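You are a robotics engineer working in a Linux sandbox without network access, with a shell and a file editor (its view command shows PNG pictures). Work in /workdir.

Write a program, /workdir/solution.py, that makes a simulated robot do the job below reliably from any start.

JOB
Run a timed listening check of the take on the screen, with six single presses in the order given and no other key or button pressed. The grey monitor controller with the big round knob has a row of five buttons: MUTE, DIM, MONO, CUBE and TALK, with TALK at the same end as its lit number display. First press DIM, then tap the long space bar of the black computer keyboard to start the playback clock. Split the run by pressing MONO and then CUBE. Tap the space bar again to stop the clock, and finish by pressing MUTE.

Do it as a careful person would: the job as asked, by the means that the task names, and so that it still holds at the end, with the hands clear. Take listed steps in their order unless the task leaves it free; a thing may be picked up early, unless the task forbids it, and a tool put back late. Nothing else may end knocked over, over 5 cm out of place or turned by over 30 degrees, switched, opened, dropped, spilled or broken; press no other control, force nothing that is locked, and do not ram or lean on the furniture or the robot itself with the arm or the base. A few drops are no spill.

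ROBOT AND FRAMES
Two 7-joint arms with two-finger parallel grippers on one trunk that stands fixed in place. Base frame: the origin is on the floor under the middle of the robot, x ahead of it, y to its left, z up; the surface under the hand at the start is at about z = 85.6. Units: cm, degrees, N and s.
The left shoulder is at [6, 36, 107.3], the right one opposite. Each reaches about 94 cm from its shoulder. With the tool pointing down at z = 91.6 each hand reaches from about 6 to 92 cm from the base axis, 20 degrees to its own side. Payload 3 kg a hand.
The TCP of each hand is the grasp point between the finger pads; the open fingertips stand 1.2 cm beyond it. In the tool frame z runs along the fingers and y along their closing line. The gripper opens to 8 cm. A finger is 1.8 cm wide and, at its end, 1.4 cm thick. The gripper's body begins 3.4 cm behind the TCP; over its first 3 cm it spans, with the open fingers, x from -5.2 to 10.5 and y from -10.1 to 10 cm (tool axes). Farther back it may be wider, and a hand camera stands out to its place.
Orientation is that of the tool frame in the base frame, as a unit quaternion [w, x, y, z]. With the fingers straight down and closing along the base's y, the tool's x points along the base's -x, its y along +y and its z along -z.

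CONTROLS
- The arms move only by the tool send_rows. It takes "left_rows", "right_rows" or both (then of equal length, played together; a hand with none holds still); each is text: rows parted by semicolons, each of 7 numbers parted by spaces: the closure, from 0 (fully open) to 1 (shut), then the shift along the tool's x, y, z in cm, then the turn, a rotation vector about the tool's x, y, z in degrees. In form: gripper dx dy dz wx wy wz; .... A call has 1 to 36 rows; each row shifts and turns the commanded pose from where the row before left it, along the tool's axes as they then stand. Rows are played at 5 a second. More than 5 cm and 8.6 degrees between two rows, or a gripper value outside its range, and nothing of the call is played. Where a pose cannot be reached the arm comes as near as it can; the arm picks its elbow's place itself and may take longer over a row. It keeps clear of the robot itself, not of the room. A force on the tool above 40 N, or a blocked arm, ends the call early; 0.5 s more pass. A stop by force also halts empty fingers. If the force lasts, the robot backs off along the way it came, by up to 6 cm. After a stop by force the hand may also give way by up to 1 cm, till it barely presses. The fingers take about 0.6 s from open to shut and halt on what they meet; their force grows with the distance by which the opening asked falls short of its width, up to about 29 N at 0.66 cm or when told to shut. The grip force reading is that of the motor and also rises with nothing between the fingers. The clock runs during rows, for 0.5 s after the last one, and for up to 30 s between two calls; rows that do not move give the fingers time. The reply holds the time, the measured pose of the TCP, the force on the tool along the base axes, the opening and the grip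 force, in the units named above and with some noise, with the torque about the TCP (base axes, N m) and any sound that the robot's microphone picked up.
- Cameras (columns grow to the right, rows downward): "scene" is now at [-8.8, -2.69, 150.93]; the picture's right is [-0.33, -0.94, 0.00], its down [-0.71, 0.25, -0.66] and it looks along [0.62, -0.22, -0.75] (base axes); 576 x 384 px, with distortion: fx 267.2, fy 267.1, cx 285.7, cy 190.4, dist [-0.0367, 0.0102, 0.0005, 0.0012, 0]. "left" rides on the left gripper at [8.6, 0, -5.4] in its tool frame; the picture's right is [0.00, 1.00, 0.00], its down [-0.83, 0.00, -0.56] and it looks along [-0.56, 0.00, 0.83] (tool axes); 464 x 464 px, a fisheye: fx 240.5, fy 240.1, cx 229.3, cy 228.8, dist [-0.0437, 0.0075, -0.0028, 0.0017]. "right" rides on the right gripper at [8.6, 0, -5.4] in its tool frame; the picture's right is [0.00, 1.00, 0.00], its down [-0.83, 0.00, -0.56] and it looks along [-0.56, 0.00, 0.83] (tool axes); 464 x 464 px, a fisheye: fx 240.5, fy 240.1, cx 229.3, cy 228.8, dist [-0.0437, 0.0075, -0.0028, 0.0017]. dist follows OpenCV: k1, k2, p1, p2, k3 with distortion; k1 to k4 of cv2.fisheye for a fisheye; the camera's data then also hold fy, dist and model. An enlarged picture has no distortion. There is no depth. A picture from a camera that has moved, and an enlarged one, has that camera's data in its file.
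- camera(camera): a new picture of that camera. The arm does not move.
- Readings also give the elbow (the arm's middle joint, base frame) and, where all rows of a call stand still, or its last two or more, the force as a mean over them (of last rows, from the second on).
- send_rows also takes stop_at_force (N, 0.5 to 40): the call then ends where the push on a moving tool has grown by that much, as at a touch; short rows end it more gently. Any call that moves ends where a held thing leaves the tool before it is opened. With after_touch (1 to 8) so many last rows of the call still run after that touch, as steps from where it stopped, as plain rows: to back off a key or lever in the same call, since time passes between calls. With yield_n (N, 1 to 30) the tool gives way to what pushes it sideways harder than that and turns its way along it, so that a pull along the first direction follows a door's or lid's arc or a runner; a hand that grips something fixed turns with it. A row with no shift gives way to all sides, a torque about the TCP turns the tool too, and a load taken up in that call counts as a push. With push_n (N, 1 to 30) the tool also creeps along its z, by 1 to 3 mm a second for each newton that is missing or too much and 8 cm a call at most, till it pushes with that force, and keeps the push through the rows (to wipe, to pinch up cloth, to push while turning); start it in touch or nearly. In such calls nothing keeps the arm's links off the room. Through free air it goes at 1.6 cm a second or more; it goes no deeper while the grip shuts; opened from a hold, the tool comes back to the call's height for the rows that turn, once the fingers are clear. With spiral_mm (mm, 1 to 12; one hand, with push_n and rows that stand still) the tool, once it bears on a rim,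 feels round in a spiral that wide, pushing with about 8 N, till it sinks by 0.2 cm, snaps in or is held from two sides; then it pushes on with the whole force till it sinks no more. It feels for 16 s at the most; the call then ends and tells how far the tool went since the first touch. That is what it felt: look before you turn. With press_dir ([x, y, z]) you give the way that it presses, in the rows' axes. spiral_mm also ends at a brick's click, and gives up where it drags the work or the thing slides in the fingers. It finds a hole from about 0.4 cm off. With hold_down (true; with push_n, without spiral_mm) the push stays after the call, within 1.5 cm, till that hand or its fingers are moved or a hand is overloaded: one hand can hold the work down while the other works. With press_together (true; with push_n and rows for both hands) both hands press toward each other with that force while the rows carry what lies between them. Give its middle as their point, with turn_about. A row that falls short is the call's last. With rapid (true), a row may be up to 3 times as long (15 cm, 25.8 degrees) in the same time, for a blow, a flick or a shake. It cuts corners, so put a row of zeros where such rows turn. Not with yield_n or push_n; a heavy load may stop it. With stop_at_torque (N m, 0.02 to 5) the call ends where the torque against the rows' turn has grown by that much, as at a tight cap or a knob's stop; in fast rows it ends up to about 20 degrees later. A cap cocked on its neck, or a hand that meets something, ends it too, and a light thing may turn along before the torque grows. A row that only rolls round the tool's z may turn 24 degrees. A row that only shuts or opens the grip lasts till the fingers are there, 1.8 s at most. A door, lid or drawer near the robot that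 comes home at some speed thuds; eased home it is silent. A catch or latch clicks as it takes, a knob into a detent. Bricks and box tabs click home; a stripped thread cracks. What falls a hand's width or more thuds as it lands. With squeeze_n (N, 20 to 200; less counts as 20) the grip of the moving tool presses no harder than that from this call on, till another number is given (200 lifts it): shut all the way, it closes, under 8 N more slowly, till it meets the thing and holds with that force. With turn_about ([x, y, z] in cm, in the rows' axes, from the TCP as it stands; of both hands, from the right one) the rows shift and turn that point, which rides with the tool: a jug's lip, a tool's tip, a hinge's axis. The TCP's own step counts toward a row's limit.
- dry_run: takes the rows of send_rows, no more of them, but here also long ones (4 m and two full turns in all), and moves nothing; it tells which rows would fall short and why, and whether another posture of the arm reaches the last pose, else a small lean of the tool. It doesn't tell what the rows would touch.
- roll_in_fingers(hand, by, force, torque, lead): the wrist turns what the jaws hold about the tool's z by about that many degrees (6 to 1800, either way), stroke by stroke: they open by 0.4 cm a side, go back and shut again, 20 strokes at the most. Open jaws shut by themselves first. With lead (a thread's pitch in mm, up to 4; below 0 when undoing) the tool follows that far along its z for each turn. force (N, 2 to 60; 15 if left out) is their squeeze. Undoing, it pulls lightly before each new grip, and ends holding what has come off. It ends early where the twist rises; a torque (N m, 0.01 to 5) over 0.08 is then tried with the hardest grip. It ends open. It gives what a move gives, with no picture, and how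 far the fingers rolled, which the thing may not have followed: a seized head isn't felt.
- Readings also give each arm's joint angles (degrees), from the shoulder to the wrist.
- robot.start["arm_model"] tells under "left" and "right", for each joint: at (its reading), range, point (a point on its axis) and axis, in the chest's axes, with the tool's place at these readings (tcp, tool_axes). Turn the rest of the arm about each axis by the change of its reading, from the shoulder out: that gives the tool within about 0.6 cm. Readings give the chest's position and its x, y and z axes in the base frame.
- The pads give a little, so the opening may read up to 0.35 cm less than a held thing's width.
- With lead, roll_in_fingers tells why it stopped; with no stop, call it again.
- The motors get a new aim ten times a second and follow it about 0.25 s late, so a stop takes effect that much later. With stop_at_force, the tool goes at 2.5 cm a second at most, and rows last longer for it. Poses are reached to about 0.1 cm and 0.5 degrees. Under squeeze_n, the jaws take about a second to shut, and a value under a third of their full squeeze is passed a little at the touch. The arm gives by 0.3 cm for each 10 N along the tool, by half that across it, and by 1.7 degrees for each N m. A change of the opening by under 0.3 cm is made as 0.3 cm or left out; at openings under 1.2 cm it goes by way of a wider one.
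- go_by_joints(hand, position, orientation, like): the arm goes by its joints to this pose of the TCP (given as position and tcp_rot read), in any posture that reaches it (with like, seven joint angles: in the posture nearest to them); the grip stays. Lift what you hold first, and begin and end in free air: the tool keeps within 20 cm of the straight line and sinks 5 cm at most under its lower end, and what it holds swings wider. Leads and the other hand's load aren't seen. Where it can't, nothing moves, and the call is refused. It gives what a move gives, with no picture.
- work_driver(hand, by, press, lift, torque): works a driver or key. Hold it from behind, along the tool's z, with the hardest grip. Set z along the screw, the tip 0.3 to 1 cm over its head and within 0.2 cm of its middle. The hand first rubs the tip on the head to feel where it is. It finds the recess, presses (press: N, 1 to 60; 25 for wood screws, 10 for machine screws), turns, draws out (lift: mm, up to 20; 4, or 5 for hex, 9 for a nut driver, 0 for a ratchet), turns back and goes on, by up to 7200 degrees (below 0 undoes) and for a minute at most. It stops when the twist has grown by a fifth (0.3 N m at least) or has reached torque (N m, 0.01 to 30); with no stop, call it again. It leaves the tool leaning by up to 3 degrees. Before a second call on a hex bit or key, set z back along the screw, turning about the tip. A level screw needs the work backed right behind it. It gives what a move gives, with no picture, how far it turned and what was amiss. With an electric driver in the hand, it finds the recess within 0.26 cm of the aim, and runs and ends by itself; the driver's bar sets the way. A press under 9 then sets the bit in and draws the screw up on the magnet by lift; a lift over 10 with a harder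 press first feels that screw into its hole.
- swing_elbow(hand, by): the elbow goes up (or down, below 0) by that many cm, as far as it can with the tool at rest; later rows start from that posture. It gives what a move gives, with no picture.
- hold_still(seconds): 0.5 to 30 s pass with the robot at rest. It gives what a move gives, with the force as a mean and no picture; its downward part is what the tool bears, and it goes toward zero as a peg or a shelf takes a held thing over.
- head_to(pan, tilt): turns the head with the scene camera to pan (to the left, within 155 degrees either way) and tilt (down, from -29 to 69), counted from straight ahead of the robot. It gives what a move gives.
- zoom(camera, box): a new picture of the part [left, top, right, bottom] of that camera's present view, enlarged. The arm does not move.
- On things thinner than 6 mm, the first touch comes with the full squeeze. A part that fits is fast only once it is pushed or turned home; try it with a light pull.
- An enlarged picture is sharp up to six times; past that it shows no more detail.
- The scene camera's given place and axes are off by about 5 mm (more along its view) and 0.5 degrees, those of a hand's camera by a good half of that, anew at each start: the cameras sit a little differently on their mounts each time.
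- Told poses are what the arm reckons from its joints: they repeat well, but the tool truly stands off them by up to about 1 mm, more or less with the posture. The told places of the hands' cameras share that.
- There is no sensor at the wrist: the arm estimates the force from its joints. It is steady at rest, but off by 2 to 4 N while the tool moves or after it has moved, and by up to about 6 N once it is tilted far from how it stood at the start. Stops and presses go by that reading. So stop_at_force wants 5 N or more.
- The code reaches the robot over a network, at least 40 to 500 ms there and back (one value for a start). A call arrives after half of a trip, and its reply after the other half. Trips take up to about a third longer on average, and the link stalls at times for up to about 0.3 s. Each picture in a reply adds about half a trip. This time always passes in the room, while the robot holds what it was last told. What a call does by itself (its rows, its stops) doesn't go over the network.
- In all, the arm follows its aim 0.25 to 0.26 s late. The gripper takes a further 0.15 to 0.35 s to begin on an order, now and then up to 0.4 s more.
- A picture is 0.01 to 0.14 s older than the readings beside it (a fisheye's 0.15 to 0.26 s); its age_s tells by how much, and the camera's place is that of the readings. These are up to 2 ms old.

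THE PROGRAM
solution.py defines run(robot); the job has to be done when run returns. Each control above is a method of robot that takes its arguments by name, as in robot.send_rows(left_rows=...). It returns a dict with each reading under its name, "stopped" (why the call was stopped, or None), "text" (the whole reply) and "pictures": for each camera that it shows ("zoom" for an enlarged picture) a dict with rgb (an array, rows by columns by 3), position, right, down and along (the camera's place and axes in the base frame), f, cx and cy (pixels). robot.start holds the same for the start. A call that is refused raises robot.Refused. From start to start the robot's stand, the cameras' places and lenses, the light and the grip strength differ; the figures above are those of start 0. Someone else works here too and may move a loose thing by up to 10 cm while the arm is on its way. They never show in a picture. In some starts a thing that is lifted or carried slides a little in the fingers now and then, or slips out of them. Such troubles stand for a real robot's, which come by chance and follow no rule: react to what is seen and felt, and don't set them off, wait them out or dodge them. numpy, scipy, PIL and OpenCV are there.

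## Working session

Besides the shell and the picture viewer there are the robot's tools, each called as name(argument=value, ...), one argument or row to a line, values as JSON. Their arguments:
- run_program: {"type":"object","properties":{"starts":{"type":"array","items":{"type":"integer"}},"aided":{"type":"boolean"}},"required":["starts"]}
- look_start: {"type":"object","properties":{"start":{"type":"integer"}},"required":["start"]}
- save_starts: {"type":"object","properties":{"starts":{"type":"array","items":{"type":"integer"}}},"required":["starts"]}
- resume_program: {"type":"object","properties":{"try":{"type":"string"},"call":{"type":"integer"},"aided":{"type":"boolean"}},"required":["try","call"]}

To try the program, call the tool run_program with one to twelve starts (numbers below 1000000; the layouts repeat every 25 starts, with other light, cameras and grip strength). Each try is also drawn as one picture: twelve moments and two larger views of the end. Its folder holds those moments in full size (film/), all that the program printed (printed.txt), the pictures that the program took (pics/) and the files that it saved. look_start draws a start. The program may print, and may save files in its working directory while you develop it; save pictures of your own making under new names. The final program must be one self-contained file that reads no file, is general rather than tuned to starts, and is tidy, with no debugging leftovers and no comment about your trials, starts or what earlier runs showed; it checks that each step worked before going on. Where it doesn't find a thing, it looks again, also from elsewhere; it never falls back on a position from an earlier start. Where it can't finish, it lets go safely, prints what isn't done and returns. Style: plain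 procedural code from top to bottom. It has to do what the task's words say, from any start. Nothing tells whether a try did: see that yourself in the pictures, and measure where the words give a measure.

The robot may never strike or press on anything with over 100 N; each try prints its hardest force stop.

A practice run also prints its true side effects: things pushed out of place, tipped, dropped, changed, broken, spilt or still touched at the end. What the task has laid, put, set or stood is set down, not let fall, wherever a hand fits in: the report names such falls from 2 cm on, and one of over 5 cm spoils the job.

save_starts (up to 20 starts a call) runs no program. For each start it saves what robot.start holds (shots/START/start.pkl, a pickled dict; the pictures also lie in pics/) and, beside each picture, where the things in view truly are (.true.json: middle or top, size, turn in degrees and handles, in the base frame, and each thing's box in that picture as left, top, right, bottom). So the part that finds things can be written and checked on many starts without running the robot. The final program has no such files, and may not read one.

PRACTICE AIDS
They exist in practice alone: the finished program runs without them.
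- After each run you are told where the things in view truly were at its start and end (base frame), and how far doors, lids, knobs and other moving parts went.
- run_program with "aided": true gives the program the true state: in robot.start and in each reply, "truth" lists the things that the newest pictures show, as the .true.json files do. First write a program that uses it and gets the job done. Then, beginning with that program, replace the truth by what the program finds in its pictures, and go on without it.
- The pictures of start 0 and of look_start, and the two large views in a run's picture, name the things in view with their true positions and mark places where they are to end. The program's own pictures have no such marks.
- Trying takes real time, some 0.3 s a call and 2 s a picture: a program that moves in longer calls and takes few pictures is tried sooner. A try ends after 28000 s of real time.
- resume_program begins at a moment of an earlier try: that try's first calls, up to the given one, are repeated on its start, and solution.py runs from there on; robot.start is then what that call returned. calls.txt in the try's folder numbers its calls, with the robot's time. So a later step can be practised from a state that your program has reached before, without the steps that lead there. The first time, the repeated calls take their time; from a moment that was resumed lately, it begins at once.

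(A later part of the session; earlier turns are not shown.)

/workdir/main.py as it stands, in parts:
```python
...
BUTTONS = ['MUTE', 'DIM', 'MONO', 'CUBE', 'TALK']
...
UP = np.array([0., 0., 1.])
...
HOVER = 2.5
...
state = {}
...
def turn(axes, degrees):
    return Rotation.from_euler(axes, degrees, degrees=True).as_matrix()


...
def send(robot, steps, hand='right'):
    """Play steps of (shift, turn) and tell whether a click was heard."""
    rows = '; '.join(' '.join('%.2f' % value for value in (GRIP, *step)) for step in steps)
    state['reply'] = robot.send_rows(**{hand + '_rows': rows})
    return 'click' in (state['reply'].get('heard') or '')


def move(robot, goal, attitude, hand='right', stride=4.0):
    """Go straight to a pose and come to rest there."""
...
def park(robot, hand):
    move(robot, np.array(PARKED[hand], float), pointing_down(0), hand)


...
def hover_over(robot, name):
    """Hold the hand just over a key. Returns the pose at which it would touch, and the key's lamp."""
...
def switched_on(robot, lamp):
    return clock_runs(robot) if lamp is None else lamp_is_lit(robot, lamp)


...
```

run_program(
  starts=[3,4,5,6,7],
  aided=true,
)

```text
start 3: the program ran to its end; ended at 7810 s after 8368 calls; force stops 0; side effects: none; picture: runs/027_start3/film.png
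truly, at the start (base frame, cm): dim button middle [36.7, 6.3, 89.4], slid to -0.0 (shut 0.0, open 0.2); Space key middle [53.7, -24.0, 87.3], slid to -0.0 (shut 0.0, open 0.3); mono button middle [36.7, 3.9, 89.4], slid to -0.0 (shut 0.0, open 0.2); cube button middle [36.7, 1.5, 89.4], slid to -0.0 (shut 0.0, open 0.2); mute button middle [36.7, 8.7, 89.4], slid to -0.0 (shut 0.0, open 0.2); power sequencer rack button middle [75.2, 24.8, 108.8], slid to -0.0 (shut 0.0, open 0.2); power sequencer desk button middle [75.2, 26.9, 108.8], slid to -0.0 (shut 0.0, open 0.2); power sequencer valve button middle [75.2, 22.7, 108.8], slid to -0.0 (shut 0.0, open 0.2); power sequencer main button middle [75.2, 29.0, 108.8], slid to -0.0 (shut 0.0, open 0.2); audio interface pad button middle [75.2, 27.9, 105.7], slid to -0.0 (shut 0.0, open 0.2); power sequencer amp button middle [75.2, 20.6, 108.8], slid to -0.0 (shut 0.0, open 0.2); audio interface tone button middle [75.2, 29.6, 105.7], slid to -0.0 (shut 0.0, open 0.2); audio interface meter button middle [75.2, 27.9, 103.8], slid to -0.0 (shut 0.0, open 0.2); audio interface link button middle [75.2, 29.6, 103.8], slid to -0.0 (shut 0.0, open 0.2); audio interface gain knob middle [74.5, 32.4, 105.0], turned to 0.0 degrees (shut -135.0, open 135.0); upper preamp trim knob middle [74.5, 29.0, 100.3], turned to 0.0 degrees (shut -135.0, open 135.0)
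truly, at the end (base frame, cm): dim button middle [36.6, 6.3, 89.4], slid to -0.0 (shut 0.0, open 0.2); Space key middle [53.7, -24.0, 87.3], slid to -0.0 (shut 0.0, open 0.3); mono button middle [36.6, 3.9, 89.4], slid to -0.0 (shut 0.0, open 0.2); cube button middle [36.6, 1.5, 89.4], slid to -0.0 (shut 0.0, open 0.2); mute button middle [36.6, 8.7, 89.4], slid to -0.0 (shut 0.0, open 0.2); main volume knob middle [42.8, 4.3, 91.2], turned to -68.0 degrees (shut -135.0, open 135.0); talk button middle [36.7, -0.9, 89.4], slid to -0.0 (shut 0.0, open 0.2); monitor controller middle [42.1, 3.9, 88.5], turned -90.0 degrees; pick tin middle [42.5, 19.5, 86.7], turned -90.0 degrees; guitar pick middle [39.0, 46.7, 85.7], turned 10.0 degrees; front valve middle [60.5, 44.3, 94.7], turned -90.0 degrees; spare valve middle [51.3, 32.7, 91.7], turned -86.0 degrees; valve stand middle [51.5, 30.0, 87.0], turned -86.0 degrees; Ctrl key middle [53.4, -12.3, 87.3], slid to -0.0 (shut 0.0, open 0.3); valve amplifier middle [65.0, 47.1, 92.1], turned -90.0 degrees; Fn key middle [53.4, -14.6, 87.3], slid to -0.0 (shut 0.0, open 0.3)
truly, parts that move: dim button slides from 0 (shut) to 2 (open) mm: -0 at the start, -0 to 2 on the way, -0 at the end; Space key slides from 0 (shut) to 3 (open) mm: -0 at the start, -0 to -0 on the way, -0 at the end; mono button slides from 0 (shut) to 2 (open) mm: -0 at the start, -0 to 2 on the way, -0 at the end; cube button slides from 0 (shut) to 2 (open) mm: -0 at the start, -0 to 2 on the way, -0 at the end; mute button slides from 0 (shut) to 2 (open) mm: -0 at the start, -0 to 2 on the way, -0 at the end; power sequencer rack button slides from 0 (shut) to 2 (open) mm: -0 at the start, -0 to -0 on the way, -0 at the end; power sequencer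 desk button slides from 0 (shut) to 2 (open) mm: -0 at the start, -0 to -0 on the way, -0 at the end; power sequencer valve button slides from 0 (shut) to 2 (open) mm: -0 at the start, -0 to -0 on the way, -0 at the end
{'edge 10': 6, 'edge 10 by 2': 1, 'flat': 5, 'edge 4': 2, 'corner 10/10': 5, 'side edge 10': 3} of 224

start 4: the program ran to its end; ended at 7493 s after 8376 calls; force stops 0; side effects: none; picture: runs/027_start4/film.png
truly, at the start (base frame, cm): dim button middle [41.7, 11.3, 89.4], slid to -0.0 (shut 0.0, open 0.2); Space key middle [58.7, -19.0, 87.3], slid to -0.0 (shut 0.0, open 0.3); mono button middle [41.7, 8.9, 89.4], slid to -0.0 (shut 0.0, open 0.2); cube button middle [41.7, 6.5, 89.4], slid to -0.0 (shut 0.0, open 0.2); mute button middle [41.7, 13.7, 89.4], slid to -0.0 (shut 0.0, open 0.2); spare valve middle [56.3, 37.7, 91.7], turned -86.0 degrees; valve stand middle [56.5, 35.0, 87.0], turned -86.0 degrees; power sequencer desk button middle [80.2, 31.9, 108.8], slid to -0.0 (shut 0.0, open 0.2); power sequencer rack button middle [80.2, 29.8, 108.8], slid to -0.0 (shut 0.0, open 0.2); power sequencer main button middle [80.2, 34.0, 108.8], slid to -0.0 (shut 0.0, open 0.2); power sequencer valve button middle [80.2, 27.7, 108.8], slid to -0.0 (shut 0.0, open 0.2); audio interface pad button middle [80.2, 32.9, 105.7], slid to -0.0 (shut 0.0, open 0.2); power sequencer amp button middle [80.2, 25.6, 108.8], slid to -0.0 (shut 0.0, open 0.2); audio interface tone button middle [80.2, 34.6, 105.7], slid to -0.0 (shut 0.0, open 0.2); audio interface gain knob middle [79.5, 37.4, 105.0], turned to 0.0 degrees (shut -135.0, open 135.0); audio interface meter button middle [80.2, 32.9, 103.8], slid to -0.0 (shut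 0.0, open 0.2)
truly, at the end (base frame, cm): dim button middle [41.7, 11.3, 89.4], slid to -0.0 (shut 0.0, open 0.2); Space key middle [58.7, -19.0, 87.3], slid to -0.0 (shut 0.0, open 0.3); mono button middle [41.7, 8.9, 89.4], slid to -0.0 (shut 0.0, open 0.2); cube button middle [41.7, 6.5, 89.4], slid to -0.0 (shut 0.0, open 0.2); mute button middle [41.7, 13.7, 89.4], slid to -0.0 (shut 0.0, open 0.2); main volume knob middle [47.8, 9.3, 91.2], turned to -68.0 degrees (shut -135.0, open 135.0); talk button middle [41.7, 4.1, 89.4], slid to -0.0 (shut 0.0, open 0.2); monitor controller middle [47.1, 8.9, 88.5], turned -90.0 degrees; pick tin middle [47.5, 24.5, 86.7], turned -90.0 degrees; guitar pick middle [44.0, 51.7, 85.7], turned 10.0 degrees; spare valve middle [56.3, 37.7, 91.7], turned -86.0 degrees; valve stand middle [56.5, 35.0, 87.0], turned -86.0 degrees; front valve middle [65.5, 49.3, 94.7], turned -90.0 degrees; Ctrl key middle [58.4, -7.3, 87.3], slid to -0.0 (shut 0.0, open 0.3); Fn key middle [58.4, -9.6, 87.3], slid to -0.0 (shut 0.0, open 0.3); Shift key middle [60.3, -8.1, 87.3], slid to -0.0 (shut 0.0, open 0.3)
truly, parts that move: dim button slides from 0 (shut) to 2 (open) mm: -0 at the start, -0 to 2 on the way, -0 at the end; Space key slides from 0 (shut) to 3 (open) mm: -0 at the start, -0 to -0 on the way, -0 at the end; mono button slides from 0 (shut) to 2 (open) mm: -0 at the start, -0 to 2 on the way, -0 at the end; cube button slides from 0 (shut) to 2 (open) mm: -0 at the start, -0 to 2 on the way, -0 at the end; mute button slides from 0 (shut) to 2 (open) mm: -0 at the start, -0 to 2 on the way, -0 at the end; power sequencer desk button slides from 0 (shut) to 2 (open) mm: -0 at the start, -0 to -0 on the way, -0 at the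 end; power sequencer rack button slides from 0 (shut) to 2 (open) mm: -0 at the start, -0 to -0 on the way, -0 at the end; power sequencer main button slides from 0 (shut) to 2 (open) mm: -0 at the start, -0 to -0 on the way, -0 at the end
{'edge 10': 3, 'edge 10 by 2': 3, 'flat': 6, 'edge 4': 4, 'corner 10/10': 3, 'side edge 10': 4} of 224

start 5: the program ran to its end; ended at 8326 s after 8440 calls; force stops 0; side effects: none; picture: runs/027_start5/film.png
truly, at the start (base frame, cm): dim button middle [36.7, 11.3, 89.4], slid to -0.0 (shut 0.0, open 0.2); Space key middle [53.7, -19.0, 87.3], slid to -0.0 (shut 0.0, open 0.3); mono button middle [36.7, 8.9, 89.4], slid to -0.0 (shut 0.0, open 0.2); cube button middle [36.7, 6.5, 89.4], slid to -0.0 (shut 0.0, open 0.2); mute button middle [36.7, 13.7, 89.4], slid to -0.0 (shut 0.0, open 0.2); upper equaliser low knob middle [74.5, -22.7, 109.4], turned to 0.0 degrees (shut -135.0, open 135.0); upper equaliser mid knob middle [74.5, -26.7, 109.4], turned to 0.0 degrees (shut -135.0, open 135.0); upper equaliser gain knob middle [74.5, -18.7, 109.5], turned to -68.0 degrees (shut -135.0, open 135.0); lower equaliser low knob middle [74.5, -22.7, 105.1], turned to 68.0 degrees (shut -135.0, open 135.0); lower equaliser mid knob middle [74.5, -26.7, 105.1], turned to 0.0 degrees (shut -135.0, open 135.0); lower equaliser gain knob middle [74.5, -18.7, 105.1], turned to 0.0 degrees (shut -135.0, open 135.0); upper equaliser high knob middle [74.5, -30.7, 109.4], turned to 0.0 degrees (shut -135.0, open 135.0); lower equaliser high knob middle [74.5, -30.7, 105.2], turned to -68.0 degrees (shut -135.0, open 135.0); upper equaliser phase button middle [75.2, -15.2, 108.8], slid to -0.0 (shut 0.0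, open 0.2); compressor link button middle [75.2, -23.8, 100.6], slid to -0.0 (shut 0.0, open 0.2); left compressor output knob middle [74.5, -19.8, 100.6], turned to 40.0 degrees (shut -135.0, open 135.0)
truly, at the end (base frame, cm): dim button middle [36.7, 11.3, 89.4], slid to -0.0 (shut 0.0, open 0.2); Space key middle [53.7, -19.0, 87.3], slid to -0.0 (shut 0.0, open 0.3); mono button middle [36.7, 8.9, 89.4], slid to -0.0 (shut 0.0, open 0.2); cube button middle [36.7, 6.5, 89.4], slid to -0.0 (shut 0.0, open 0.2); mute button middle [36.7, 13.7, 89.4], slid to -0.0 (shut 0.0, open 0.2); main volume knob middle [42.8, 9.3, 91.2], turned to -68.0 degrees (shut -135.0, open 135.0); talk button middle [36.6, 4.1, 89.4], slid to -0.0 (shut 0.0, open 0.2); monitor controller middle [42.1, 8.9, 88.5], turned -90.0 degrees; pick tin middle [42.5, 24.5, 86.7], turned -90.0 degrees; spare valve middle [51.3, 37.7, 91.7], turned -86.0 degrees; guitar pick middle [39.0, 51.7, 85.7], turned 10.0 degrees; front valve middle [60.5, 49.3, 94.7], turned -90.0 degrees; valve stand middle [51.5, 35.0, 87.0], turned -86.0 degrees; Ctrl key middle [53.4, -7.3, 87.3], slid to -0.0 (shut 0.0, open 0.3); Fn key middle [53.4, -9.6, 87.3], slid to -0.0 (shut 0.0, open 0.3); valve amplifier volume knob middle [62.5, 44.7, 88.4], turned to -135.0 degrees (shut -135.0, open 135.0)
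truly, parts that move: dim button slides from 0 (shut) to 2 (open) mm: -0 at the start, -0 to 2 on the way, -0 at the end; Space key slides from 0 (shut) to 3 (open) mm: -0 at the start, -0 to -0 on the way, -0 at the end; mono button slides from 0 (shut) to 2 (open) mm: -0 at the start, -0 to 2 on the way, -0 at the end; cube button slides from 0 (shut) to 2 (open) mm: -0 at the start, -0 to 2 on the way, -0 at the end; mute button slides from 0 (shut) to 2 (open) mm: -0 at the start, -0 to 2 on the way, -0 at the end; upper equaliser low knob turns from -135 (shut) to 135 (open) degrees: 0 at the start, 0 to 0 on the way, 0 at the end; upper equaliser mid knob turns from -135 (shut) to 135 (open) degrees: 0 at the start, 0 to 0 on the way, 0 at the end; upper equaliser gain knob turns from -135 (shut) to 135 (open) degrees: -68 at the start, -68 to -68 on the way, -68 at the end
{'edge 10': 3, 'edge 10 by 2': 3, 'flat': 3, 'edge 4': 2, 'corner 10/10': 2, 'side edge 10': 5} of 224

start 6: the program ran to its end; ended at 8281 s after 8347 calls; force stops 0; side effects: none; picture: runs/027_start6/film.png
truly, at the start (base frame, cm): dim button middle [36.7, 6.3, 89.4], slid to -0.0 (shut 0.0, open 0.2); Space key middle [53.7, -24.0, 87.3], slid to -0.0 (shut 0.0, open 0.3); mono button middle [36.7, 3.9, 89.4], slid to -0.0 (shut 0.0, open 0.2); cube button middle [36.7, 1.5, 89.4], slid to -0.0 (shut 0.0, open 0.2); mute button middle [36.7, 8.7, 89.4], slid to -0.0 (shut 0.0, open 0.2); power sequencer main button middle [75.2, 29.1, 108.8], slid to -0.0 (shut 0.0, open 0.2); power sequencer desk button middle [75.2, 27.0, 108.8], slid to -0.0 (shut 0.0, open 0.2); power sequencer rack button middle [75.2, 24.9, 108.8], slid to -0.0 (shut 0.0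, open 0.2); power sequencer valve button middle [75.2, 22.8, 108.8], slid to -0.0 (shut 0.0, open 0.2); audio interface pad button middle [75.2, 28.0, 105.7], slid to -0.0 (shut 0.0, open 0.2); audio interface tone button middle [75.2, 29.7, 105.7], slid to -0.0 (shut 0.0, open 0.2); audio interface gain knob middle [74.5, 32.4, 105.0], turned to 0.0 degrees (shut -135.0, open 135.0); power sequencer amp button middle [75.2, 20.6, 108.8], slid to -0.0 (shut 0.0, open 0.2); audio interface meter button middle [75.2, 28.0, 103.8], slid to -0.0 (shut 0.0, open 0.2); audio interface link button middle [75.2, 29.7, 103.8], slid to -0.0 (shut 0.0, open 0.2); upper equaliser gain knob middle [74.5, -23.7, 109.5], turned to -68.0 degrees (shut -135.0, open 135.0)
truly, at the end (base frame, cm): dim button middle [36.7, 6.3, 89.4], slid to -0.0 (shut 0.0, open 0.2); Space key middle [53.7, -24.0, 87.3], slid to -0.0 (shut 0.0, open 0.3); mono button middle [36.7, 3.9, 89.4], slid to -0.0 (shut 0.0, open 0.2); cube button middle [36.7, 1.5, 89.4], slid to -0.0 (shut 0.0, open 0.2); mute button middle [36.7, 8.7, 89.4], slid to -0.0 (shut 0.0, open 0.2); main volume knob middle [42.8, 4.3, 91.2], turned to -68.0 degrees (shut -135.0, open 135.0); talk button middle [36.6, -0.9, 89.4], slid to -0.0 (shut 0.0, open 0.2); monitor controller middle [42.1, 3.9, 88.5], turned -90.0 degrees; pick tin middle [42.5, 19.5, 86.7], turned -90.0 degrees; guitar pick middle [39.0, 46.7, 85.7], turned 10.0 degrees; front valve middle [60.5, 44.3, 94.7], turned -90.0 degrees; spare valve middle [51.3, 32.7, 91.7], turned -86.0 degrees; valve stand middle [51.5, 30.0, 87.0], turned -86.0 degrees; Ctrl key middle [53.4, -12.2, 87.3], slid to -0.0 (shut 0.0, open 0.3); Fn key middle [53.4, -14.6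, 87.3], slid to -0.0 (shut 0.0, open 0.3); valve amplifier middle [65.0, 47.1, 92.1], turned -90.0 degrees
truly, parts that move: dim button slides from 0 (shut) to 2 (open) mm: -0 at the start, -0 to 2 on the way, -0 at the end; Space key slides from 0 (shut) to 3 (open) mm: -0 at the start, -0 to -0 on the way, -0 at the end; mono button slides from 0 (shut) to 2 (open) mm: -0 at the start, -0 to 2 on the way, -0 at the end; cube button slides from 0 (shut) to 2 (open) mm: -0 at the start, -0 to 2 on the way, -0 at the end; mute button slides from 0 (shut) to 2 (open) mm: -0 at the start, -0 to 2 on the way, -0 at the end; power sequencer main button slides from 0 (shut) to 2 (open) mm: -0 at the start, -0 to -0 on the way, -0 at the end; power sequencer desk button slides from 0 (shut) to 2 (open) mm: -0 at the start, -0 to -0 on the way, -0 at the end; power sequencer rack button slides from 0 (shut) to 2 (open) mm: -0 at the start, -0 to -0 on the way, -0 at the end
{'edge 10': 6, 'edge 10 by 2': 2, 'flat': 5, 'edge 4': 1, 'corner 10/10': 3, 'side edge 10': 3} of 224

start 7: the program ran to its end; ended at 9841 s after 8438 calls; force stops 0; side effects: none; picture: runs/027_start7/film.png
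truly, at the start (base frame, cm): dim button middle [41.7, 11.3, 89.4], slid to -0.0 (shut 0.0, open 0.2); Space key middle [58.7, -19.0, 87.3], slid to -0.0 (shut 0.0, open 0.3); mono button middle [41.7, 8.9, 89.4], slid to -0.0 (shut 0.0, open 0.2); cube button middle [41.7, 6.5, 89.4], slid to -0.0 (shut 0.0, open 0.2); mute button middle [41.7, 13.7, 89.4], slid to -0.0 (shut 0.0, open 0.2); spare valve middle [56.3, 37.7, 91.7], turned -86.0 degrees; power sequencer desk button middle [80.2, 31.9, 108.8], slid to -0.0 (shut 0.0, open 0.2); power sequencer rack button middle [80.2, 29.8, 108.8], slid to -0.0 (shut 0.0, open 0.2); power sequencer main button middle [80.2, 34.0, 108.8], slid to -0.0 (shut 0.0, open 0.2); power sequencer valve button middle [80.2, 27.7, 108.8], slid to -0.0 (shut 0.0, open 0.2); audio interface pad button middle [80.2, 32.9, 105.7], slid to -0.0 (shut 0.0, open 0.2); audio interface tone button middle [80.2, 34.6, 105.7], slid to -0.0 (shut 0.0, open 0.2); valve stand middle [56.5, 35.0, 87.0], turned -86.0 degrees; audio interface gain knob middle [79.5, 37.4, 105.0], turned to 0.0 degrees (shut -135.0, open 135.0); power sequencer amp button middle [80.2, 25.6, 108.8], slid to -0.0 (shut 0.0, open 0.2); audio interface meter button middle [80.2, 32.9, 103.8], slid to -0.0 (shut 0.0, open 0.2)
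truly, at the end (base frame, cm): dim button middle [41.7, 11.3, 89.4], slid to -0.0 (shut 0.0, open 0.2); Space key middle [58.7, -19.0, 87.3], slid to -0.0 (shut 0.0, open 0.3); mono button middle [41.7, 8.9, 89.4], slid to -0.0 (shut 0.0, open 0.2); cube button middle [41.7, 6.5, 89.4], slid to -0.0 (shut 0.0, open 0.2); mute button middle [41.7, 13.7, 89.4], slid to -0.0 (shut 0.0, open 0.2); main volume knob middle [47.8, 9.3, 91.2], turned to -68.0 degrees (shut -135.0, open 135.0); talk button middle [41.7, 4.1, 89.4], slid to -0.0 (shut 0.0, open 0.2); monitor controller middle [47.1, 8.9, 88.5], turned -90.0 degrees; pick tin middle [47.5, 24.5, 86.7], turned -90.0 degrees; guitar pick middle [44.0, 51.7, 85.7], turned 10.0 degrees; spare valve middle [56.3, 37.7, 91.7], turned -86.0 degrees; valve stand middle [56.5, 35.0, 87.0], turned -86.0 degrees; front valve middle [65.5, 49.3, 94.7], turned -90.0 degrees; Ctrl key middle [58.4, -7.3, 87.3], slid to -0.0 (shut 0.0, open 0.3); Fn key middle [58.4, -9.6, 87.3], slid to -0.0 (shut 0.0, open 0.3); Shift key middle [60.3, -8.1, 87.3], slid to -0.0 (shut 0.0, open 0.3)
truly, parts that move: dim button slides from 0 (shut) to 2 (open) mm: -0 at the start, -0 to 2 on the way, -0 at the end; Space key slides from 0 (shut) to 3 (open) mm: -0 at the start, -0 to -0 on the way, -0 at the end; mono button slides from 0 (shut) to 2 (open) mm: -0 at the start, -0 to 2 on the way, -0 at the end; cube button slides from 0 (shut) to 2 (open) mm: -0 at the start, -0 to 2 on the way, -0 at the end; mute button slides from 0 (shut) to 2 (open) mm: -0 at the start, -0 to 2 on the way, -0 at the end; power sequencer desk button slides from 0 (shut) to 2 (open) mm: -0 at the start, -0 to -0 on the way, -0 at the end; power sequencer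 rack button slides from 0 (shut) to 2 (open) mm: -0 at the start, -0 to -0 on the way, -0 at the end; power sequencer main button slides from 0 (shut) to 2 (open) mm: -0 at the start, -0 to -0 on the way, -0 at the end
{'edge 10': 4, 'edge 10 by 2': 0, 'flat': 8, 'edge 4': 4, 'corner 10/10': 4, 'side edge 10': 9} of 224
```

```bash
cd /workdir && cat > an.py <<'EOF'
import pickle,glob,sys,numpy as np
from scipy.optimize import minimize
D=[d for f in glob.glob(sys.argv[1]) for d in pickle.load(open(f,'rb'))]
def fit(batches,key):
    keys=sorted({key(t) for b in batches for t in b[3]},key=str)
    X=np.zeros((len(batches),len(keys))); y=np.array([not b[2] for b in batches])
    for i,b in enumerate(batches):
        for t in b[3]: X[i,keys.index(key(t))]+=1
    def nll(p):
        odd=np.clip((1-np.exp(X@np.log(1-2*p)))/2,1e-9,1)
        return -(y*np.log(odd)+(~y)*np.log(1-odd)).sum()
    r=minimize(nll,np.full(len(keys),.01),bounds=[(1e-5,.49)]*len(keys))
    print('  '+' | '.join('%s n=%d %.1f%%'%(k,n,100*p) for k,n,p in zip(keys,X.sum(0),r.x)))
def last(t): return round(t[0][-1][1]*100)
def prev(t): return round(t[0][-2][1]*100) if len(t[0])>1 else -1
def b(v,edges): return '%02d'%max(e for e in edges if e<=v)
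if __name__=='__main__':
  for name,sel in(('0.1 steps',lambda d:'by 2' not in d[0]),('0.2 steps',lambda d:'by 2' in d[0])):
    B=[d for d in D if sel(d)]
    print(name,len(B),'unclicked',sum(not t[0][-1][2] for d in B for t in d[3]),'late',sum(t[1] for d in B for t in d[3]))
    print(' by final depth'); fit(B,lambda t:b(last(t),[0,4,7,9,11,13,15,18,20]))
    print(' by prev depth'); fit(B,lambda t:b(prev(t),[-1,0,1,3,5,7]))
    print(' both'); fit(B,lambda t:('free' if prev(t)<=0 else 'touch',b(last(t),[0,7,10,13,17])))
EOF
python an.py 'runs/027_start*/big.pkl'
```

```text
0.1 steps 800 unclicked 0 late 0
 by final depth
  00 n=3 49.0% | 04 n=34 10.6% | 07 n=595 0.0% | 09 n=1451 0.0% | 11 n=1158 4.3% | 13 n=921 4.0% | 15 n=952 1.0% | 18 n=326 3.5% | 20 n=160 2.1%
 by prev depth
  00 n=586 5.2% | 01 n=991 0.4% | 03 n=1454 0.6% | 05 n=2003 2.8% | 07 n=566 3.1%
 both
  ('free', '00') n=31 3.6% | ('free', '07') n=372 2.7% | ('free', '10') n=172 9.5% | ('free', '13') n=11 11.4% | ('touch', '00') n=6 49.0% | ('touch', '07') n=970 0.0% | ('touch', '10') n=1690 2.3% | ('touch', '13') n=1670 1.6% | ('touch', '17') n=678 2.6%
0.2 steps 160 unclicked 0 late 0
 by final depth
  00 n=3 0.0% | 04 n=46 2.5% | 07 n=161 0.0% | 09 n=145 0.0% | 11 n=162 0.0% | 13 n=138 2.0% | 15 n=172 0.0% | 18 n=144 3.9% | 20 n=149 0.0%
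 by prev depth
  00 n=730 0.0% | 01 n=111 2.6% | 03 n=131 3.4% | 05 n=121 0.0% | 07 n=27 7.9%
 both
  ('free', '00') n=49 2.2% | ('free', '07') n=234 0.0% | ('free', '10') n=233 0.0% | ('free', '13') n=180 0.8% | ('free', '17') n=34 9.8% | ('touch', '10') n=1 0.0% | ('touch', '13') n=71 2.4% | ('touch', '17') n=318 0.6%
```

```bash
cd /workdir && sed -n '/^def run/,$p' runs/013_start1/solution.py; sed -n '/^def run/,$p' runs/012_start1/solution.py | tail -25
```

```text
def run(robot):
    rng = np.random.default_rng(int(robot.start['left_position'][0] * 100))
    r = robot.start
    T = {t['name']: t for t in r['truth']}
    g = 0.65
    r = move(robot, r, 'left', [38, 48, 116], down(0), 0)
    R = Rot.from_euler('y', -10.4, degrees=True).as_matrix() @ down(90)
    top = np.array(T['dim button']['handles'][0])
    r = move(robot, r, 'right', top + [0, 0, 12], R, g)
    tip = np.array([0, -(r['right_grip_width'] / 2 + 0.5), 1.2])
    goal = top - R @ (tip + [0, 0, 0.5])
    lamp = top + [1.8, 0, 0]
    r = move(robot, r, 'right', goal - R[:, 2] * 2, R, g)
    r = move(robot, r, 'right', goal, R, g)
    v = lampval(robot, r, lamp)
    D = lambda d: [g, 0, 0, d, 0, 0, 0]
    now = lambda r: [t['now'] for t in r['truth'] if t['name'] == 'dim button'][0]
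    off = np.zeros(3); z = 0.54; depths = []
    for i in range(150):
        r = robot.send_rows(right_rows=txt([D(0.2)] * 2 + [D(z - 0.4)]))
        h, s, d = r.get('heard'), r['stopped'], now(r)
        new = np.round(rng.uniform(-1, 1, 3) * [0.2, 0.1, 0], 2)
        r = robot.send_rows(right_rows=txt([D(-z), [g, *(new - off), 0, 0, 0]]))
        if s: r = move(robot, r, 'right', goal + R @ new, R, g)
        depths.append(d)
        z = round(z + 0.3 * (0.035 - d), 2)
        if h or s:
            v1 = lampval(robot, r, lamp)
            print(i, d, h, bool(s), 'toggled', v1 != v)
            v = v1
        off = new
    print(np.percentile(depths, [5, 25, 50, 75, 95]))
    r = robot.send_rows(right_rows=txt([D(0.2)] * 2 + [D(z - 0.4 + 0.13)]))
    out = []
    for back in [0.06, 0.08, 0.1, 0.12, 0.14, 0.16] * 4:
        r = robot.send_rows(right_rows=txt([D(-back)])); d = now(r)
        r = robot.send_rows(right_rows=txt([D(back)]))
        out.append((d, now(r), r.get('heard')))
    print(sorted(out, key=lambda o: o[0]))
    r = move(robot, r, 'right', goal, R, g)
    lamp = top + [1.8, 0, 0]
    r = move(robot, r, 'right', goal - R[:, 2] * 2, R, g)
    r = move(robot, r, 'right', goal, R, g)
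    v = lampval(robot, r, lamp)
    D = lambda d: [g, 0, 0, d, 0, 0, 0]
    now = lambda r: [t['now'] for t in r['truth'] if t['name'] == 'dim button'][0]
    off = np.zeros(3); z = 0.66; depths = []
    for i in range(120):
        log = []
        for rows in ([D(0.2)] * 3 + [D(z - 0.6)], [D(0.12)], [D(0.15)] * 2):
            r = robot.send_rows(right_rows=txt(rows))
            h, s, f, d = r.get('heard'), r['stopped'], r['right_wrist_force'][2], now(r)
            v1 = lampval(robot, r, lamp)
            log.append((d, h, bool(v1 != v), f, bool(s)))
            v = v1
            if s: break
        new = np.round(rng.uniform(-1, 1, 3) * [0.2, 0.1, 0], 2)
        r = robot.send_rows(right_rows=txt([D(-z - 0.42), [g, *(new - off), 0, 0, 0]]))
        if s: r = move(robot, r, 'right', goal + R @ new, R, g)
        depths.append(log[0][0])
        z = round(z + 0.3 * (0.14 - log[0][0]), 2)
        if sum(l[2] for l in log) != 1 or sum(l[1] is not None for l in log) != 1 or s or r.get('heard'):
            print(i, log, r.get('heard'))
        off = new
    print(np.percentile(depths, [5, 25, 50, 75, 95]))
```

```bash
cd /workdir && cat > dev_tap.py <<'EOF'

import pickle
def run(robot):
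    state.clear()
    state.update(reply=robot.start, mount_error=np.zeros(6))
    park(robot, 'left')
    rng = np.random.default_rng(int(robot.start['left_position'][0] * 100))
    data = []
    Z = lambda d: (0, 0, d, 0, 0, 0)
    for name, protocols, batches in PLAN:
        touch, attitude, lamp = hover_over(robot, name)
        key = name.lower() + ' button' if name in BUTTONS else 'Space key'
        now = lambda: ([t['now'] for t in state['reply']['truth'] if t['name'] == key] + [-1])[0]
        was = switched_on(robot, lamp)
        for label, shape, inc, start in protocols:
            first = None
            for batch in range(batches):
                traces = []
                for rep in range(7):
                    off = rng.uniform(-1, 1, 3) * [.12, .15, .05]
                    R = attitude @ turn('x', rng.uniform(-1, 1) * (name in BUTTONS))
                    L = start - 0.1 if first is None else round(first - 0.1 - inc * rng.uniform(0.5, 1.5), 2)
                    tr = []
                    if shape == 'creep':
                        move(robot, touch + off + (start - L) * UP, R, stride=0.6)
                    else:
                        move(robot, touch + off + start * UP, R, stride=1.2)
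                    for k in range(12):
                        if shape == 'hold':
                            click = send(robot, [Z(L)]); d = now(); late = send(robot, [Z(-L)])
                        elif shape == 'creep':
                            L += inc; click = send(robot, [Z(inc)]); d = now(); late = click and send(robot, [Z(-1.25)]); L -= inc
                        else:
                            click = send(robot, [Z(L)] + [Z(0)] * shape + [Z(-L)]); d = 0; late = False
                        tr.append((L + off[2] * -1, d, click, late, state['reply'].get('heard'), state['reply']['stopped']))
                        if click or late or state['reply']['stopped']: break
                        L = round(L + inc, 2)
                    if first is None: first = L
                    traces.append(tr)
                move(robot, touch + HOVER * UP, attitude)
                on = switched_on(robot, lamp)
                data.append((('bar ' if lamp is None else 'btn ') + label, name, on != was, traces))
                was = on
        pickle.dump(data, open('big.pkl', 'wb'))
    send(robot, [(0, 0, -3, 0, 0, 0)] * 5)
    print({g: '%d/%d' % (sum(not d[2] for d in data if d[0] == g), 7 * sum(d[0] == g for d in data)) for g in dict.fromkeys(d[0] for d in data)})
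BTN = [('hold', 'hold', .1, .3), ('tap', 0, .1, .4), ('dwell', 1, .1, .4), ('tap25', 0, .25, .4)]
BAR = [('creep', 'creep', .1, .3), ('tap', 0, .1, .4), ('tap25', 0, .25, .4)]
PLAN = [('DIM', BTN, 8), ('MONO', BTN, 8), ('space bar', BAR, 32), ('CUBE', BTN, 8), ('MUTE', BTN, 8)]
EOF
cat main.py dev_tap.py > solution.py && python -c "import solution"
```

```text
(no output)
```

run_program(
  starts=[3,4,5,7],
  aided=true,
)

```text
start 3: the program ran to its end; ended at 7873 s after 7673 calls; force stops 5, the hardest at 43 N; side effects: none; picture: runs/028_start3/film.png
truly, at the start (base frame, cm): dim button middle [36.7, 6.3, 89.4], slid to -0.0 (shut 0.0, open 0.2); Space key middle [53.7, -24.0, 87.3], slid to -0.0 (shut 0.0, open 0.3); mono button middle [36.7, 3.9, 89.4], slid to -0.0 (shut 0.0, open 0.2); cube button middle [36.7, 1.5, 89.4], slid to -0.0 (shut 0.0, open 0.2); mute button middle [36.7, 8.7, 89.4], slid to -0.0 (shut 0.0, open 0.2); power sequencer rack button middle [75.2, 24.8, 108.8], slid to -0.0 (shut 0.0, open 0.2); power sequencer desk button middle [75.2, 26.9, 108.8], slid to -0.0 (shut 0.0, open 0.2); power sequencer valve button middle [75.2, 22.7, 108.8], slid to -0.0 (shut 0.0, open 0.2); power sequencer main button middle [75.2, 29.0, 108.8], slid to -0.0 (shut 0.0, open 0.2); audio interface pad button middle [75.2, 27.9, 105.7], slid to -0.0 (shut 0.0, open 0.2); power sequencer amp button middle [75.2, 20.6, 108.8], slid to -0.0 (shut 0.0, open 0.2); audio interface tone button middle [75.2, 29.6, 105.7], slid to -0.0 (shut 0.0, open 0.2); audio interface meter button middle [75.2, 27.9, 103.8], slid to -0.0 (shut 0.0, open 0.2); audio interface link button middle [75.2, 29.6, 103.8], slid to -0.0 (shut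 0.0, open 0.2); audio interface gain knob middle [74.5, 32.4, 105.0], turned to 0.0 degrees (shut -135.0, open 135.0); upper preamp trim knob middle [74.5, 29.0, 100.3], turned to 0.0 degrees (shut -135.0, open 135.0)
truly, at the end (base frame, cm): dim button middle [36.7, 6.3, 89.4], slid to -0.0 (shut 0.0, open 0.2); Space key middle [53.7, -24.0, 87.3], slid to -0.0 (shut 0.0, open 0.3); mono button middle [36.7, 3.9, 89.4], slid to -0.0 (shut 0.0, open 0.2); cube button middle [36.7, 1.5, 89.4], slid to -0.0 (shut 0.0, open 0.2); mute button middle [36.7, 8.7, 89.4], slid to -0.0 (shut 0.0, open 0.2); main volume knob middle [42.8, 4.3, 91.2], turned to -68.0 degrees (shut -135.0, open 135.0); talk button middle [36.7, -0.9, 89.4], slid to -0.0 (shut 0.0, open 0.2); monitor controller middle [42.1, 3.9, 88.5], turned -90.0 degrees; pick tin middle [42.5, 19.5, 86.7], turned -90.0 degrees; guitar pick middle [39.0, 46.7, 85.7], turned 10.0 degrees; front valve middle [60.5, 44.3, 94.7], turned -90.0 degrees; spare valve middle [51.3, 32.7, 91.7], turned -86.0 degrees; valve stand middle [51.5, 30.0, 87.0], turned -86.0 degrees; Ctrl key middle [53.4, -12.2, 87.3], slid to -0.0 (shut 0.0, open 0.3); valve amplifier middle [65.0, 47.1, 92.1], turned -90.0 degrees; Fn key middle [53.5, -14.6, 87.3], slid to -0.0 (shut 0.0, open 0.3)
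truly, parts that move: dim button slides from 0 (shut) to 2 (open) mm: -0 at the start, -0 to 1.4 on the way, -0 at the end; Space key slides from 0 (shut) to 3 (open) mm: -0 at the start, -0 to 3.1 on the way, -0 at the end; mono button slides from 0 (shut) to 2 (open) mm: -0 at the start, -0 to 1.6 on the way, -0 at the end; cube button slides from 0 (shut) to 2 (open) mm: -0 at the start, -0 to 1.6 on the way, -0 at the end; mute button slides from 0 (shut) to 2 (open) mm: -0 at the start, -0 to 1.7 on the way, -0 at the end; power sequencer rack button slides from 0 (shut) to 2 (open) mm: -0 at the start, -0 to -0 on the way, -0 at the end; power sequencer desk button slides from 0 (shut) to 2 (open) mm: -0 at the start, -0 to -0 on the way, -0 at the end; power sequencer valve button slides from 0 (shut) to 2 (open) mm: -0 at the start, -0 to -0 on the way, -0 at the end
{'btn hold': '12/224', 'btn tap': '9/224', 'btn dwell': '8/224', 'btn tap25': '6/224', 'bar creep': '4/224', 'bar tap': '6/224', 'bar tap25': '4/224'}

start 4: the program ran to its end; ended at 7540 s after 7732 calls; force stops 1, the hardest at 40 N; side effects: none; picture: runs/028_start4/film.png
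truly, at the start (base frame, cm): dim button middle [41.7, 11.3, 89.4], slid to -0.0 (shut 0.0, open 0.2); Space key middle [58.7, -19.0, 87.3], slid to -0.0 (shut 0.0, open 0.3); mono button middle [41.7, 8.9, 89.4], slid to -0.0 (shut 0.0, open 0.2); cube button middle [41.7, 6.5, 89.4], slid to -0.0 (shut 0.0, open 0.2); mute button middle [41.7, 13.7, 89.4], slid to -0.0 (shut 0.0, open 0.2); spare valve middle [56.3, 37.7, 91.7], turned -86.0 degrees; valve stand middle [56.5, 35.0, 87.0], turned -86.0 degrees; power sequencer desk button middle [80.2, 31.9, 108.8], slid to -0.0 (shut 0.0, open 0.2); power sequencer rack button middle [80.2, 29.8, 108.8], slid to -0.0 (shut 0.0, open 0.2); power sequencer main button middle [80.2, 34.0, 108.8], slid to -0.0 (shut 0.0, open 0.2); power sequencer valve button middle [80.2, 27.7, 108.8], slid to -0.0 (shut 0.0, open 0.2); audio interface pad button middle [80.2, 32.9, 105.7], slid to -0.0 (shut 0.0, open 0.2); power sequencer amp button middle [80.2, 25.6, 108.8], slid to -0.0 (shut 0.0, open 0.2); audio interface tone button middle [80.2, 34.6, 105.7], slid to -0.0 (shut 0.0, open 0.2); audio interface gain knob middle [79.5, 37.4, 105.0], turned to 0.0 degrees (shut -135.0, open 135.0); audio interface meter button middle [80.2, 32.9, 103.8], slid to -0.0 (shut 0.0, open 0.2)
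truly, at the end (base frame, cm): dim button middle [41.7, 11.3, 89.4], slid to -0.0 (shut 0.0, open 0.2); Space key middle [58.7, -19.0, 87.3], slid to -0.0 (shut 0.0, open 0.3); mono button middle [41.7, 8.9, 89.4], slid to -0.0 (shut 0.0, open 0.2); cube button middle [41.7, 6.5, 89.4], slid to -0.0 (shut 0.0, open 0.2); mute button middle [41.7, 13.7, 89.4], slid to -0.0 (shut 0.0, open 0.2); main volume knob middle [47.8, 9.3, 91.2], turned to -68.0 degrees (shut -135.0, open 135.0); talk button middle [41.7, 4.1, 89.4], slid to -0.0 (shut 0.0, open 0.2); monitor controller middle [47.1, 8.9, 88.5], turned -90.0 degrees; pick tin middle [47.5, 24.5, 86.7], turned -90.0 degrees; guitar pick middle [44.0, 51.7, 85.7], turned 10.0 degrees; spare valve middle [56.3, 37.7, 91.7], turned -86.0 degrees; valve stand middle [56.5, 35.0, 87.0], turned -86.0 degrees; front valve middle [65.5, 49.3, 94.7], turned -90.0 degrees; Ctrl key middle [58.4, -7.3, 87.3], slid to -0.0 (shut 0.0, open 0.3); Fn key middle [58.4, -9.6, 87.3], slid to -0.0 (shut 0.0, open 0.3); Shift key middle [60.3, -8.1, 87.3], slid to -0.0 (shut 0.0, open 0.3)
truly, parts that move: dim button slides from 0 (shut) to 2 (open) mm: -0 at the start, -0 to 1.8 on the way, -0 at the end; Space key slides from 0 (shut) to 3 (open) mm: -0 at the start, -0 to 3 on the way, -0 at the end; mono button slides from 0 (shut) to 2 (open) mm: -0 at the start, -0 to 1.7 on the way, -0 at the end; cube button slides from 0 (shut) to 2 (open) mm: -0 at the start, -0 to 2 on the way, -0 at the end; mute button slides from 0 (shut) to 2 (open) mm: -0 at the start, -0 to 1.7 on the way, -0 at the end; power sequencer desk button slides from 0 (shut) to 2 (open) mm: -0 at the start, -0 to -0 on the way, -0 at the end; power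 sequencer rack button slides from 0 (shut) to 2 (open) mm: -0 at the start, -0 to -0 on the way, -0 at the end; power sequencer main button slides from 0 (shut) to 2 (open) mm: -0 at the start, -0 to -0 on the way, -0 at the end
{'btn hold': '6/224', 'btn tap': '1/224', 'btn dwell': '0/224', 'btn tap25': '1/224', 'bar creep': '1/224', 'bar tap': '6/224', 'bar tap25': '7/224'}

start 5: the program ran to its end; ended at 7910 s after 7397 calls; force stops 6, the hardest at 40 N; side effects: none; picture: runs/028_start5/film.png
truly, at the start (base frame, cm): dim button middle [36.7, 11.3, 89.4], slid to -0.0 (shut 0.0, open 0.2); Space key middle [53.7, -19.0, 87.3], slid to -0.0 (shut 0.0, open 0.3); mono button middle [36.7, 8.9, 89.4], slid to -0.0 (shut 0.0, open 0.2); cube button middle [36.7, 6.5, 89.4], slid to -0.0 (shut 0.0, open 0.2); mute button middle [36.7, 13.7, 89.4], slid to -0.0 (shut 0.0, open 0.2); upper equaliser low knob middle [74.5, -22.7, 109.4], turned to 0.0 degrees (shut -135.0, open 135.0); upper equaliser mid knob middle [74.5, -26.7, 109.4], turned to 0.0 degrees (shut -135.0, open 135.0); upper equaliser gain knob middle [74.5, -18.7, 109.5], turned to -68.0 degrees (shut -135.0, open 135.0); lower equaliser low knob middle [74.5, -22.7, 105.1], turned to 68.0 degrees (shut -135.0, open 135.0); lower equaliser mid knob middle [74.5, -26.7, 105.1], turned to 0.0 degrees (shut -135.0, open 135.0); lower equaliser gain knob middle [74.5, -18.7, 105.1], turned to 0.0 degrees (shut -135.0, open 135.0); upper equaliser high knob middle [74.5, -30.7, 109.4], turned to 0.0 degrees (shut -135.0, open 135.0); lower equaliser high knob middle [74.5, -30.7, 105.2], turned to -68.0 degrees (shut -135.0, open 135.0); upper equaliser phase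 button middle [75.2, -15.2, 108.8], slid to -0.0 (shut 0.0, open 0.2); compressor link button middle [75.2, -23.8, 100.6], slid to -0.0 (shut 0.0, open 0.2); left compressor output knob middle [74.5, -19.8, 100.6], turned to 40.0 degrees (shut -135.0, open 135.0)
truly, at the end (base frame, cm): dim button middle [36.7, 11.3, 89.4], slid to -0.0 (shut 0.0, open 0.2); Space key middle [53.7, -19.0, 87.3], slid to -0.0 (shut 0.0, open 0.3); mono button middle [36.7, 8.9, 89.4], slid to -0.0 (shut 0.0, open 0.2); cube button middle [36.7, 6.5, 89.4], slid to -0.0 (shut 0.0, open 0.2); mute button middle [36.7, 13.7, 89.4], slid to -0.0 (shut 0.0, open 0.2); main volume knob middle [42.8, 9.3, 91.2], turned to -68.0 degrees (shut -135.0, open 135.0); talk button middle [36.7, 4.1, 89.4], slid to -0.0 (shut 0.0, open 0.2); monitor controller middle [42.1, 8.9, 88.5], turned -90.0 degrees; pick tin middle [42.5, 24.5, 86.7], turned -90.0 degrees; spare valve middle [51.3, 37.7, 91.7], turned -86.0 degrees; guitar pick middle [39.0, 51.7, 85.7], turned 10.0 degrees; front valve middle [60.5, 49.3, 94.7], turned -90.0 degrees; valve stand middle [51.5, 35.0, 87.0], turned -86.0 degrees; Ctrl key middle [53.4, -7.3, 87.3], slid to -0.0 (shut 0.0, open 0.3); Fn key middle [53.4, -9.6, 87.3], slid to -0.0 (shut 0.0, open 0.3); valve amplifier volume knob middle [62.5, 44.7, 88.4], turned to -135.0 degrees (shut -135.0, open 135.0)
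truly, parts that move: dim button slides from 0 (shut) to 2 (open) mm: -0 at the start, -0 to 1.6 on the way, -0 at the end; Space key slides from 0 (shut) to 3 (open) mm: -0 at the start, -0 to 2.9 on the way, -0 at the end; mono button slides from 0 (shut) to 2 (open) mm: -0 at the start, -0 to 1.5 on the way, -0 at the end; cube button slides from 0 (shut) to 2 (open) mm: -0 at the start, -0 to 2 on the way, -0 at the end; mute button slides from 0 (shut) to 2 (open) mm: -0 at the start, -0 to 1.6 on the way, -0 at the end; upper equaliser low knob turns from -135 (shut) to 135 (open) degrees: 0 at the start, 0 to 0 on the way, 0 at the end; upper equaliser mid knob turns from -135 (shut) to 135 (open) degrees: 0 at the start, 0 to 0 on the way, 0 at the end; upper equaliser gain knob turns from -135 (shut) to 135 (open) degrees: -68 at the start, -68 to -68 on the way, -68 at the end
{'btn hold': '6/224', 'btn tap': '1/224', 'btn dwell': '7/224', 'btn tap25': '2/224', 'bar creep': '1/224', 'bar tap': '6/224', 'bar tap25': '8/224'}

start 7: the program ran to its end; ended at 9565 s after 7684 calls; force stops 4, the hardest at 40 N; side effects: none; picture: runs/028_start7/film.png
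truly, at the start (base frame, cm): dim button middle [41.7, 11.3, 89.4], slid to -0.0 (shut 0.0, open 0.2); Space key middle [58.7, -19.0, 87.3], slid to -0.0 (shut 0.0, open 0.3); mono button middle [41.7, 8.9, 89.4], slid to -0.0 (shut 0.0, open 0.2); cube button middle [41.7, 6.5, 89.4], slid to -0.0 (shut 0.0, open 0.2); mute button middle [41.7, 13.7, 89.4], slid to -0.0 (shut 0.0, open 0.2); spare valve middle [56.3, 37.7, 91.7], turned -86.0 degrees; power sequencer desk button middle [80.2, 31.9, 108.8], slid to -0.0 (shut 0.0, open 0.2); power sequencer rack button middle [80.2, 29.8, 108.8], slid to -0.0 (shut 0.0, open 0.2); power sequencer main button middle [80.2, 34.0, 108.8], slid to -0.0 (shut 0.0, open 0.2); power sequencer valve button middle [80.2, 27.7, 108.8], slid to -0.0 (shut 0.0, open 0.2); audio interface pad button middle [80.2, 32.9, 105.7], slid to -0.0 (shut 0.0, open 0.2); audio interface tone button middle [80.2, 34.6, 105.7], slid to -0.0 (shut 0.0, open 0.2); valve stand middle [56.5, 35.0, 87.0], turned -86.0 degrees; audio interface gain knob middle [79.5, 37.4, 105.0], turned to 0.0 degrees (shut -135.0, open 135.0); power sequencer amp button middle [80.2, 25.6, 108.8], slid to -0.0 (shut 0.0, open 0.2); audio interface meter button middle [80.2, 32.9, 103.8], slid to -0.0 (shut 0.0, open 0.2)
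truly, at the end (base frame, cm): dim button middle [41.7, 11.3, 89.4], slid to -0.0 (shut 0.0, open 0.2); Space key middle [58.7, -19.0, 87.3], slid to -0.0 (shut 0.0, open 0.3); mono button middle [41.7, 8.9, 89.4], slid to -0.0 (shut 0.0, open 0.2); cube button middle [41.7, 6.5, 89.4], slid to -0.0 (shut 0.0, open 0.2); mute button middle [41.7, 13.7, 89.4], slid to -0.0 (shut 0.0, open 0.2); main volume knob middle [47.8, 9.3, 91.2], turned to -68.0 degrees (shut -135.0, open 135.0); talk button middle [41.7, 4.1, 89.4], slid to -0.0 (shut 0.0, open 0.2); monitor controller middle [47.1, 8.9, 88.5], turned -90.0 degrees; pick tin middle [47.5, 24.5, 86.7], turned -90.0 degrees; guitar pick middle [44.0, 51.7, 85.7], turned 10.0 degrees; spare valve middle [56.3, 37.7, 91.7], turned -86.0 degrees; valve stand middle [56.5, 35.0, 87.0], turned -86.0 degrees; front valve middle [65.5, 49.3, 94.7], turned -90.0 degrees; Ctrl key middle [58.4, -7.3, 87.3], slid to -0.0 (shut 0.0, open 0.3); Fn key middle [58.4, -9.6, 87.3], slid to -0.0 (shut 0.0, open 0.3); Shift key middle [60.3, -8.2, 87.3], slid to -0.0 (shut 0.0, open 0.3)
truly, parts that move: dim button slides from 0 (shut) to 2 (open) mm: -0 at the start, -0 to 1.6 on the way, -0 at the end; Space key slides from 0 (shut) to 3 (open) mm: -0 at the start, -0 to 3 on the way, -0 at the end; mono button slides from 0 (shut) to 2 (open) mm: -0 at the start, -0 to 1.6 on the way, -0 at the end; cube button slides from 0 (shut) to 2 (open) mm: -0 at the start, -0 to 1.5 on the way, -0 at the end; mute button slides from 0 (shut) to 2 (open) mm: -0 at the start, -0 to 1.3 on the way, -0 at the end; power sequencer desk button slides from 0 (shut) to 2 (open) mm: -0 at the start, -0 to -0 on the way, -0 at the end; power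 sequencer rack button slides from 0 (shut) to 2 (open) mm: -0 at the start, -0 to -0 on the way, -0 at the end; power sequencer main button slides from 0 (shut) to 2 (open) mm: -0 at the start, -0 to -0 on the way, -0 at the end
{'btn hold': '10/224', 'btn tap': '4/224', 'btn dwell': '5/224', 'btn tap25': '1/224', 'bar creep': '0/224', 'bar tap': '6/224', 'bar tap25': '2/224'}
```

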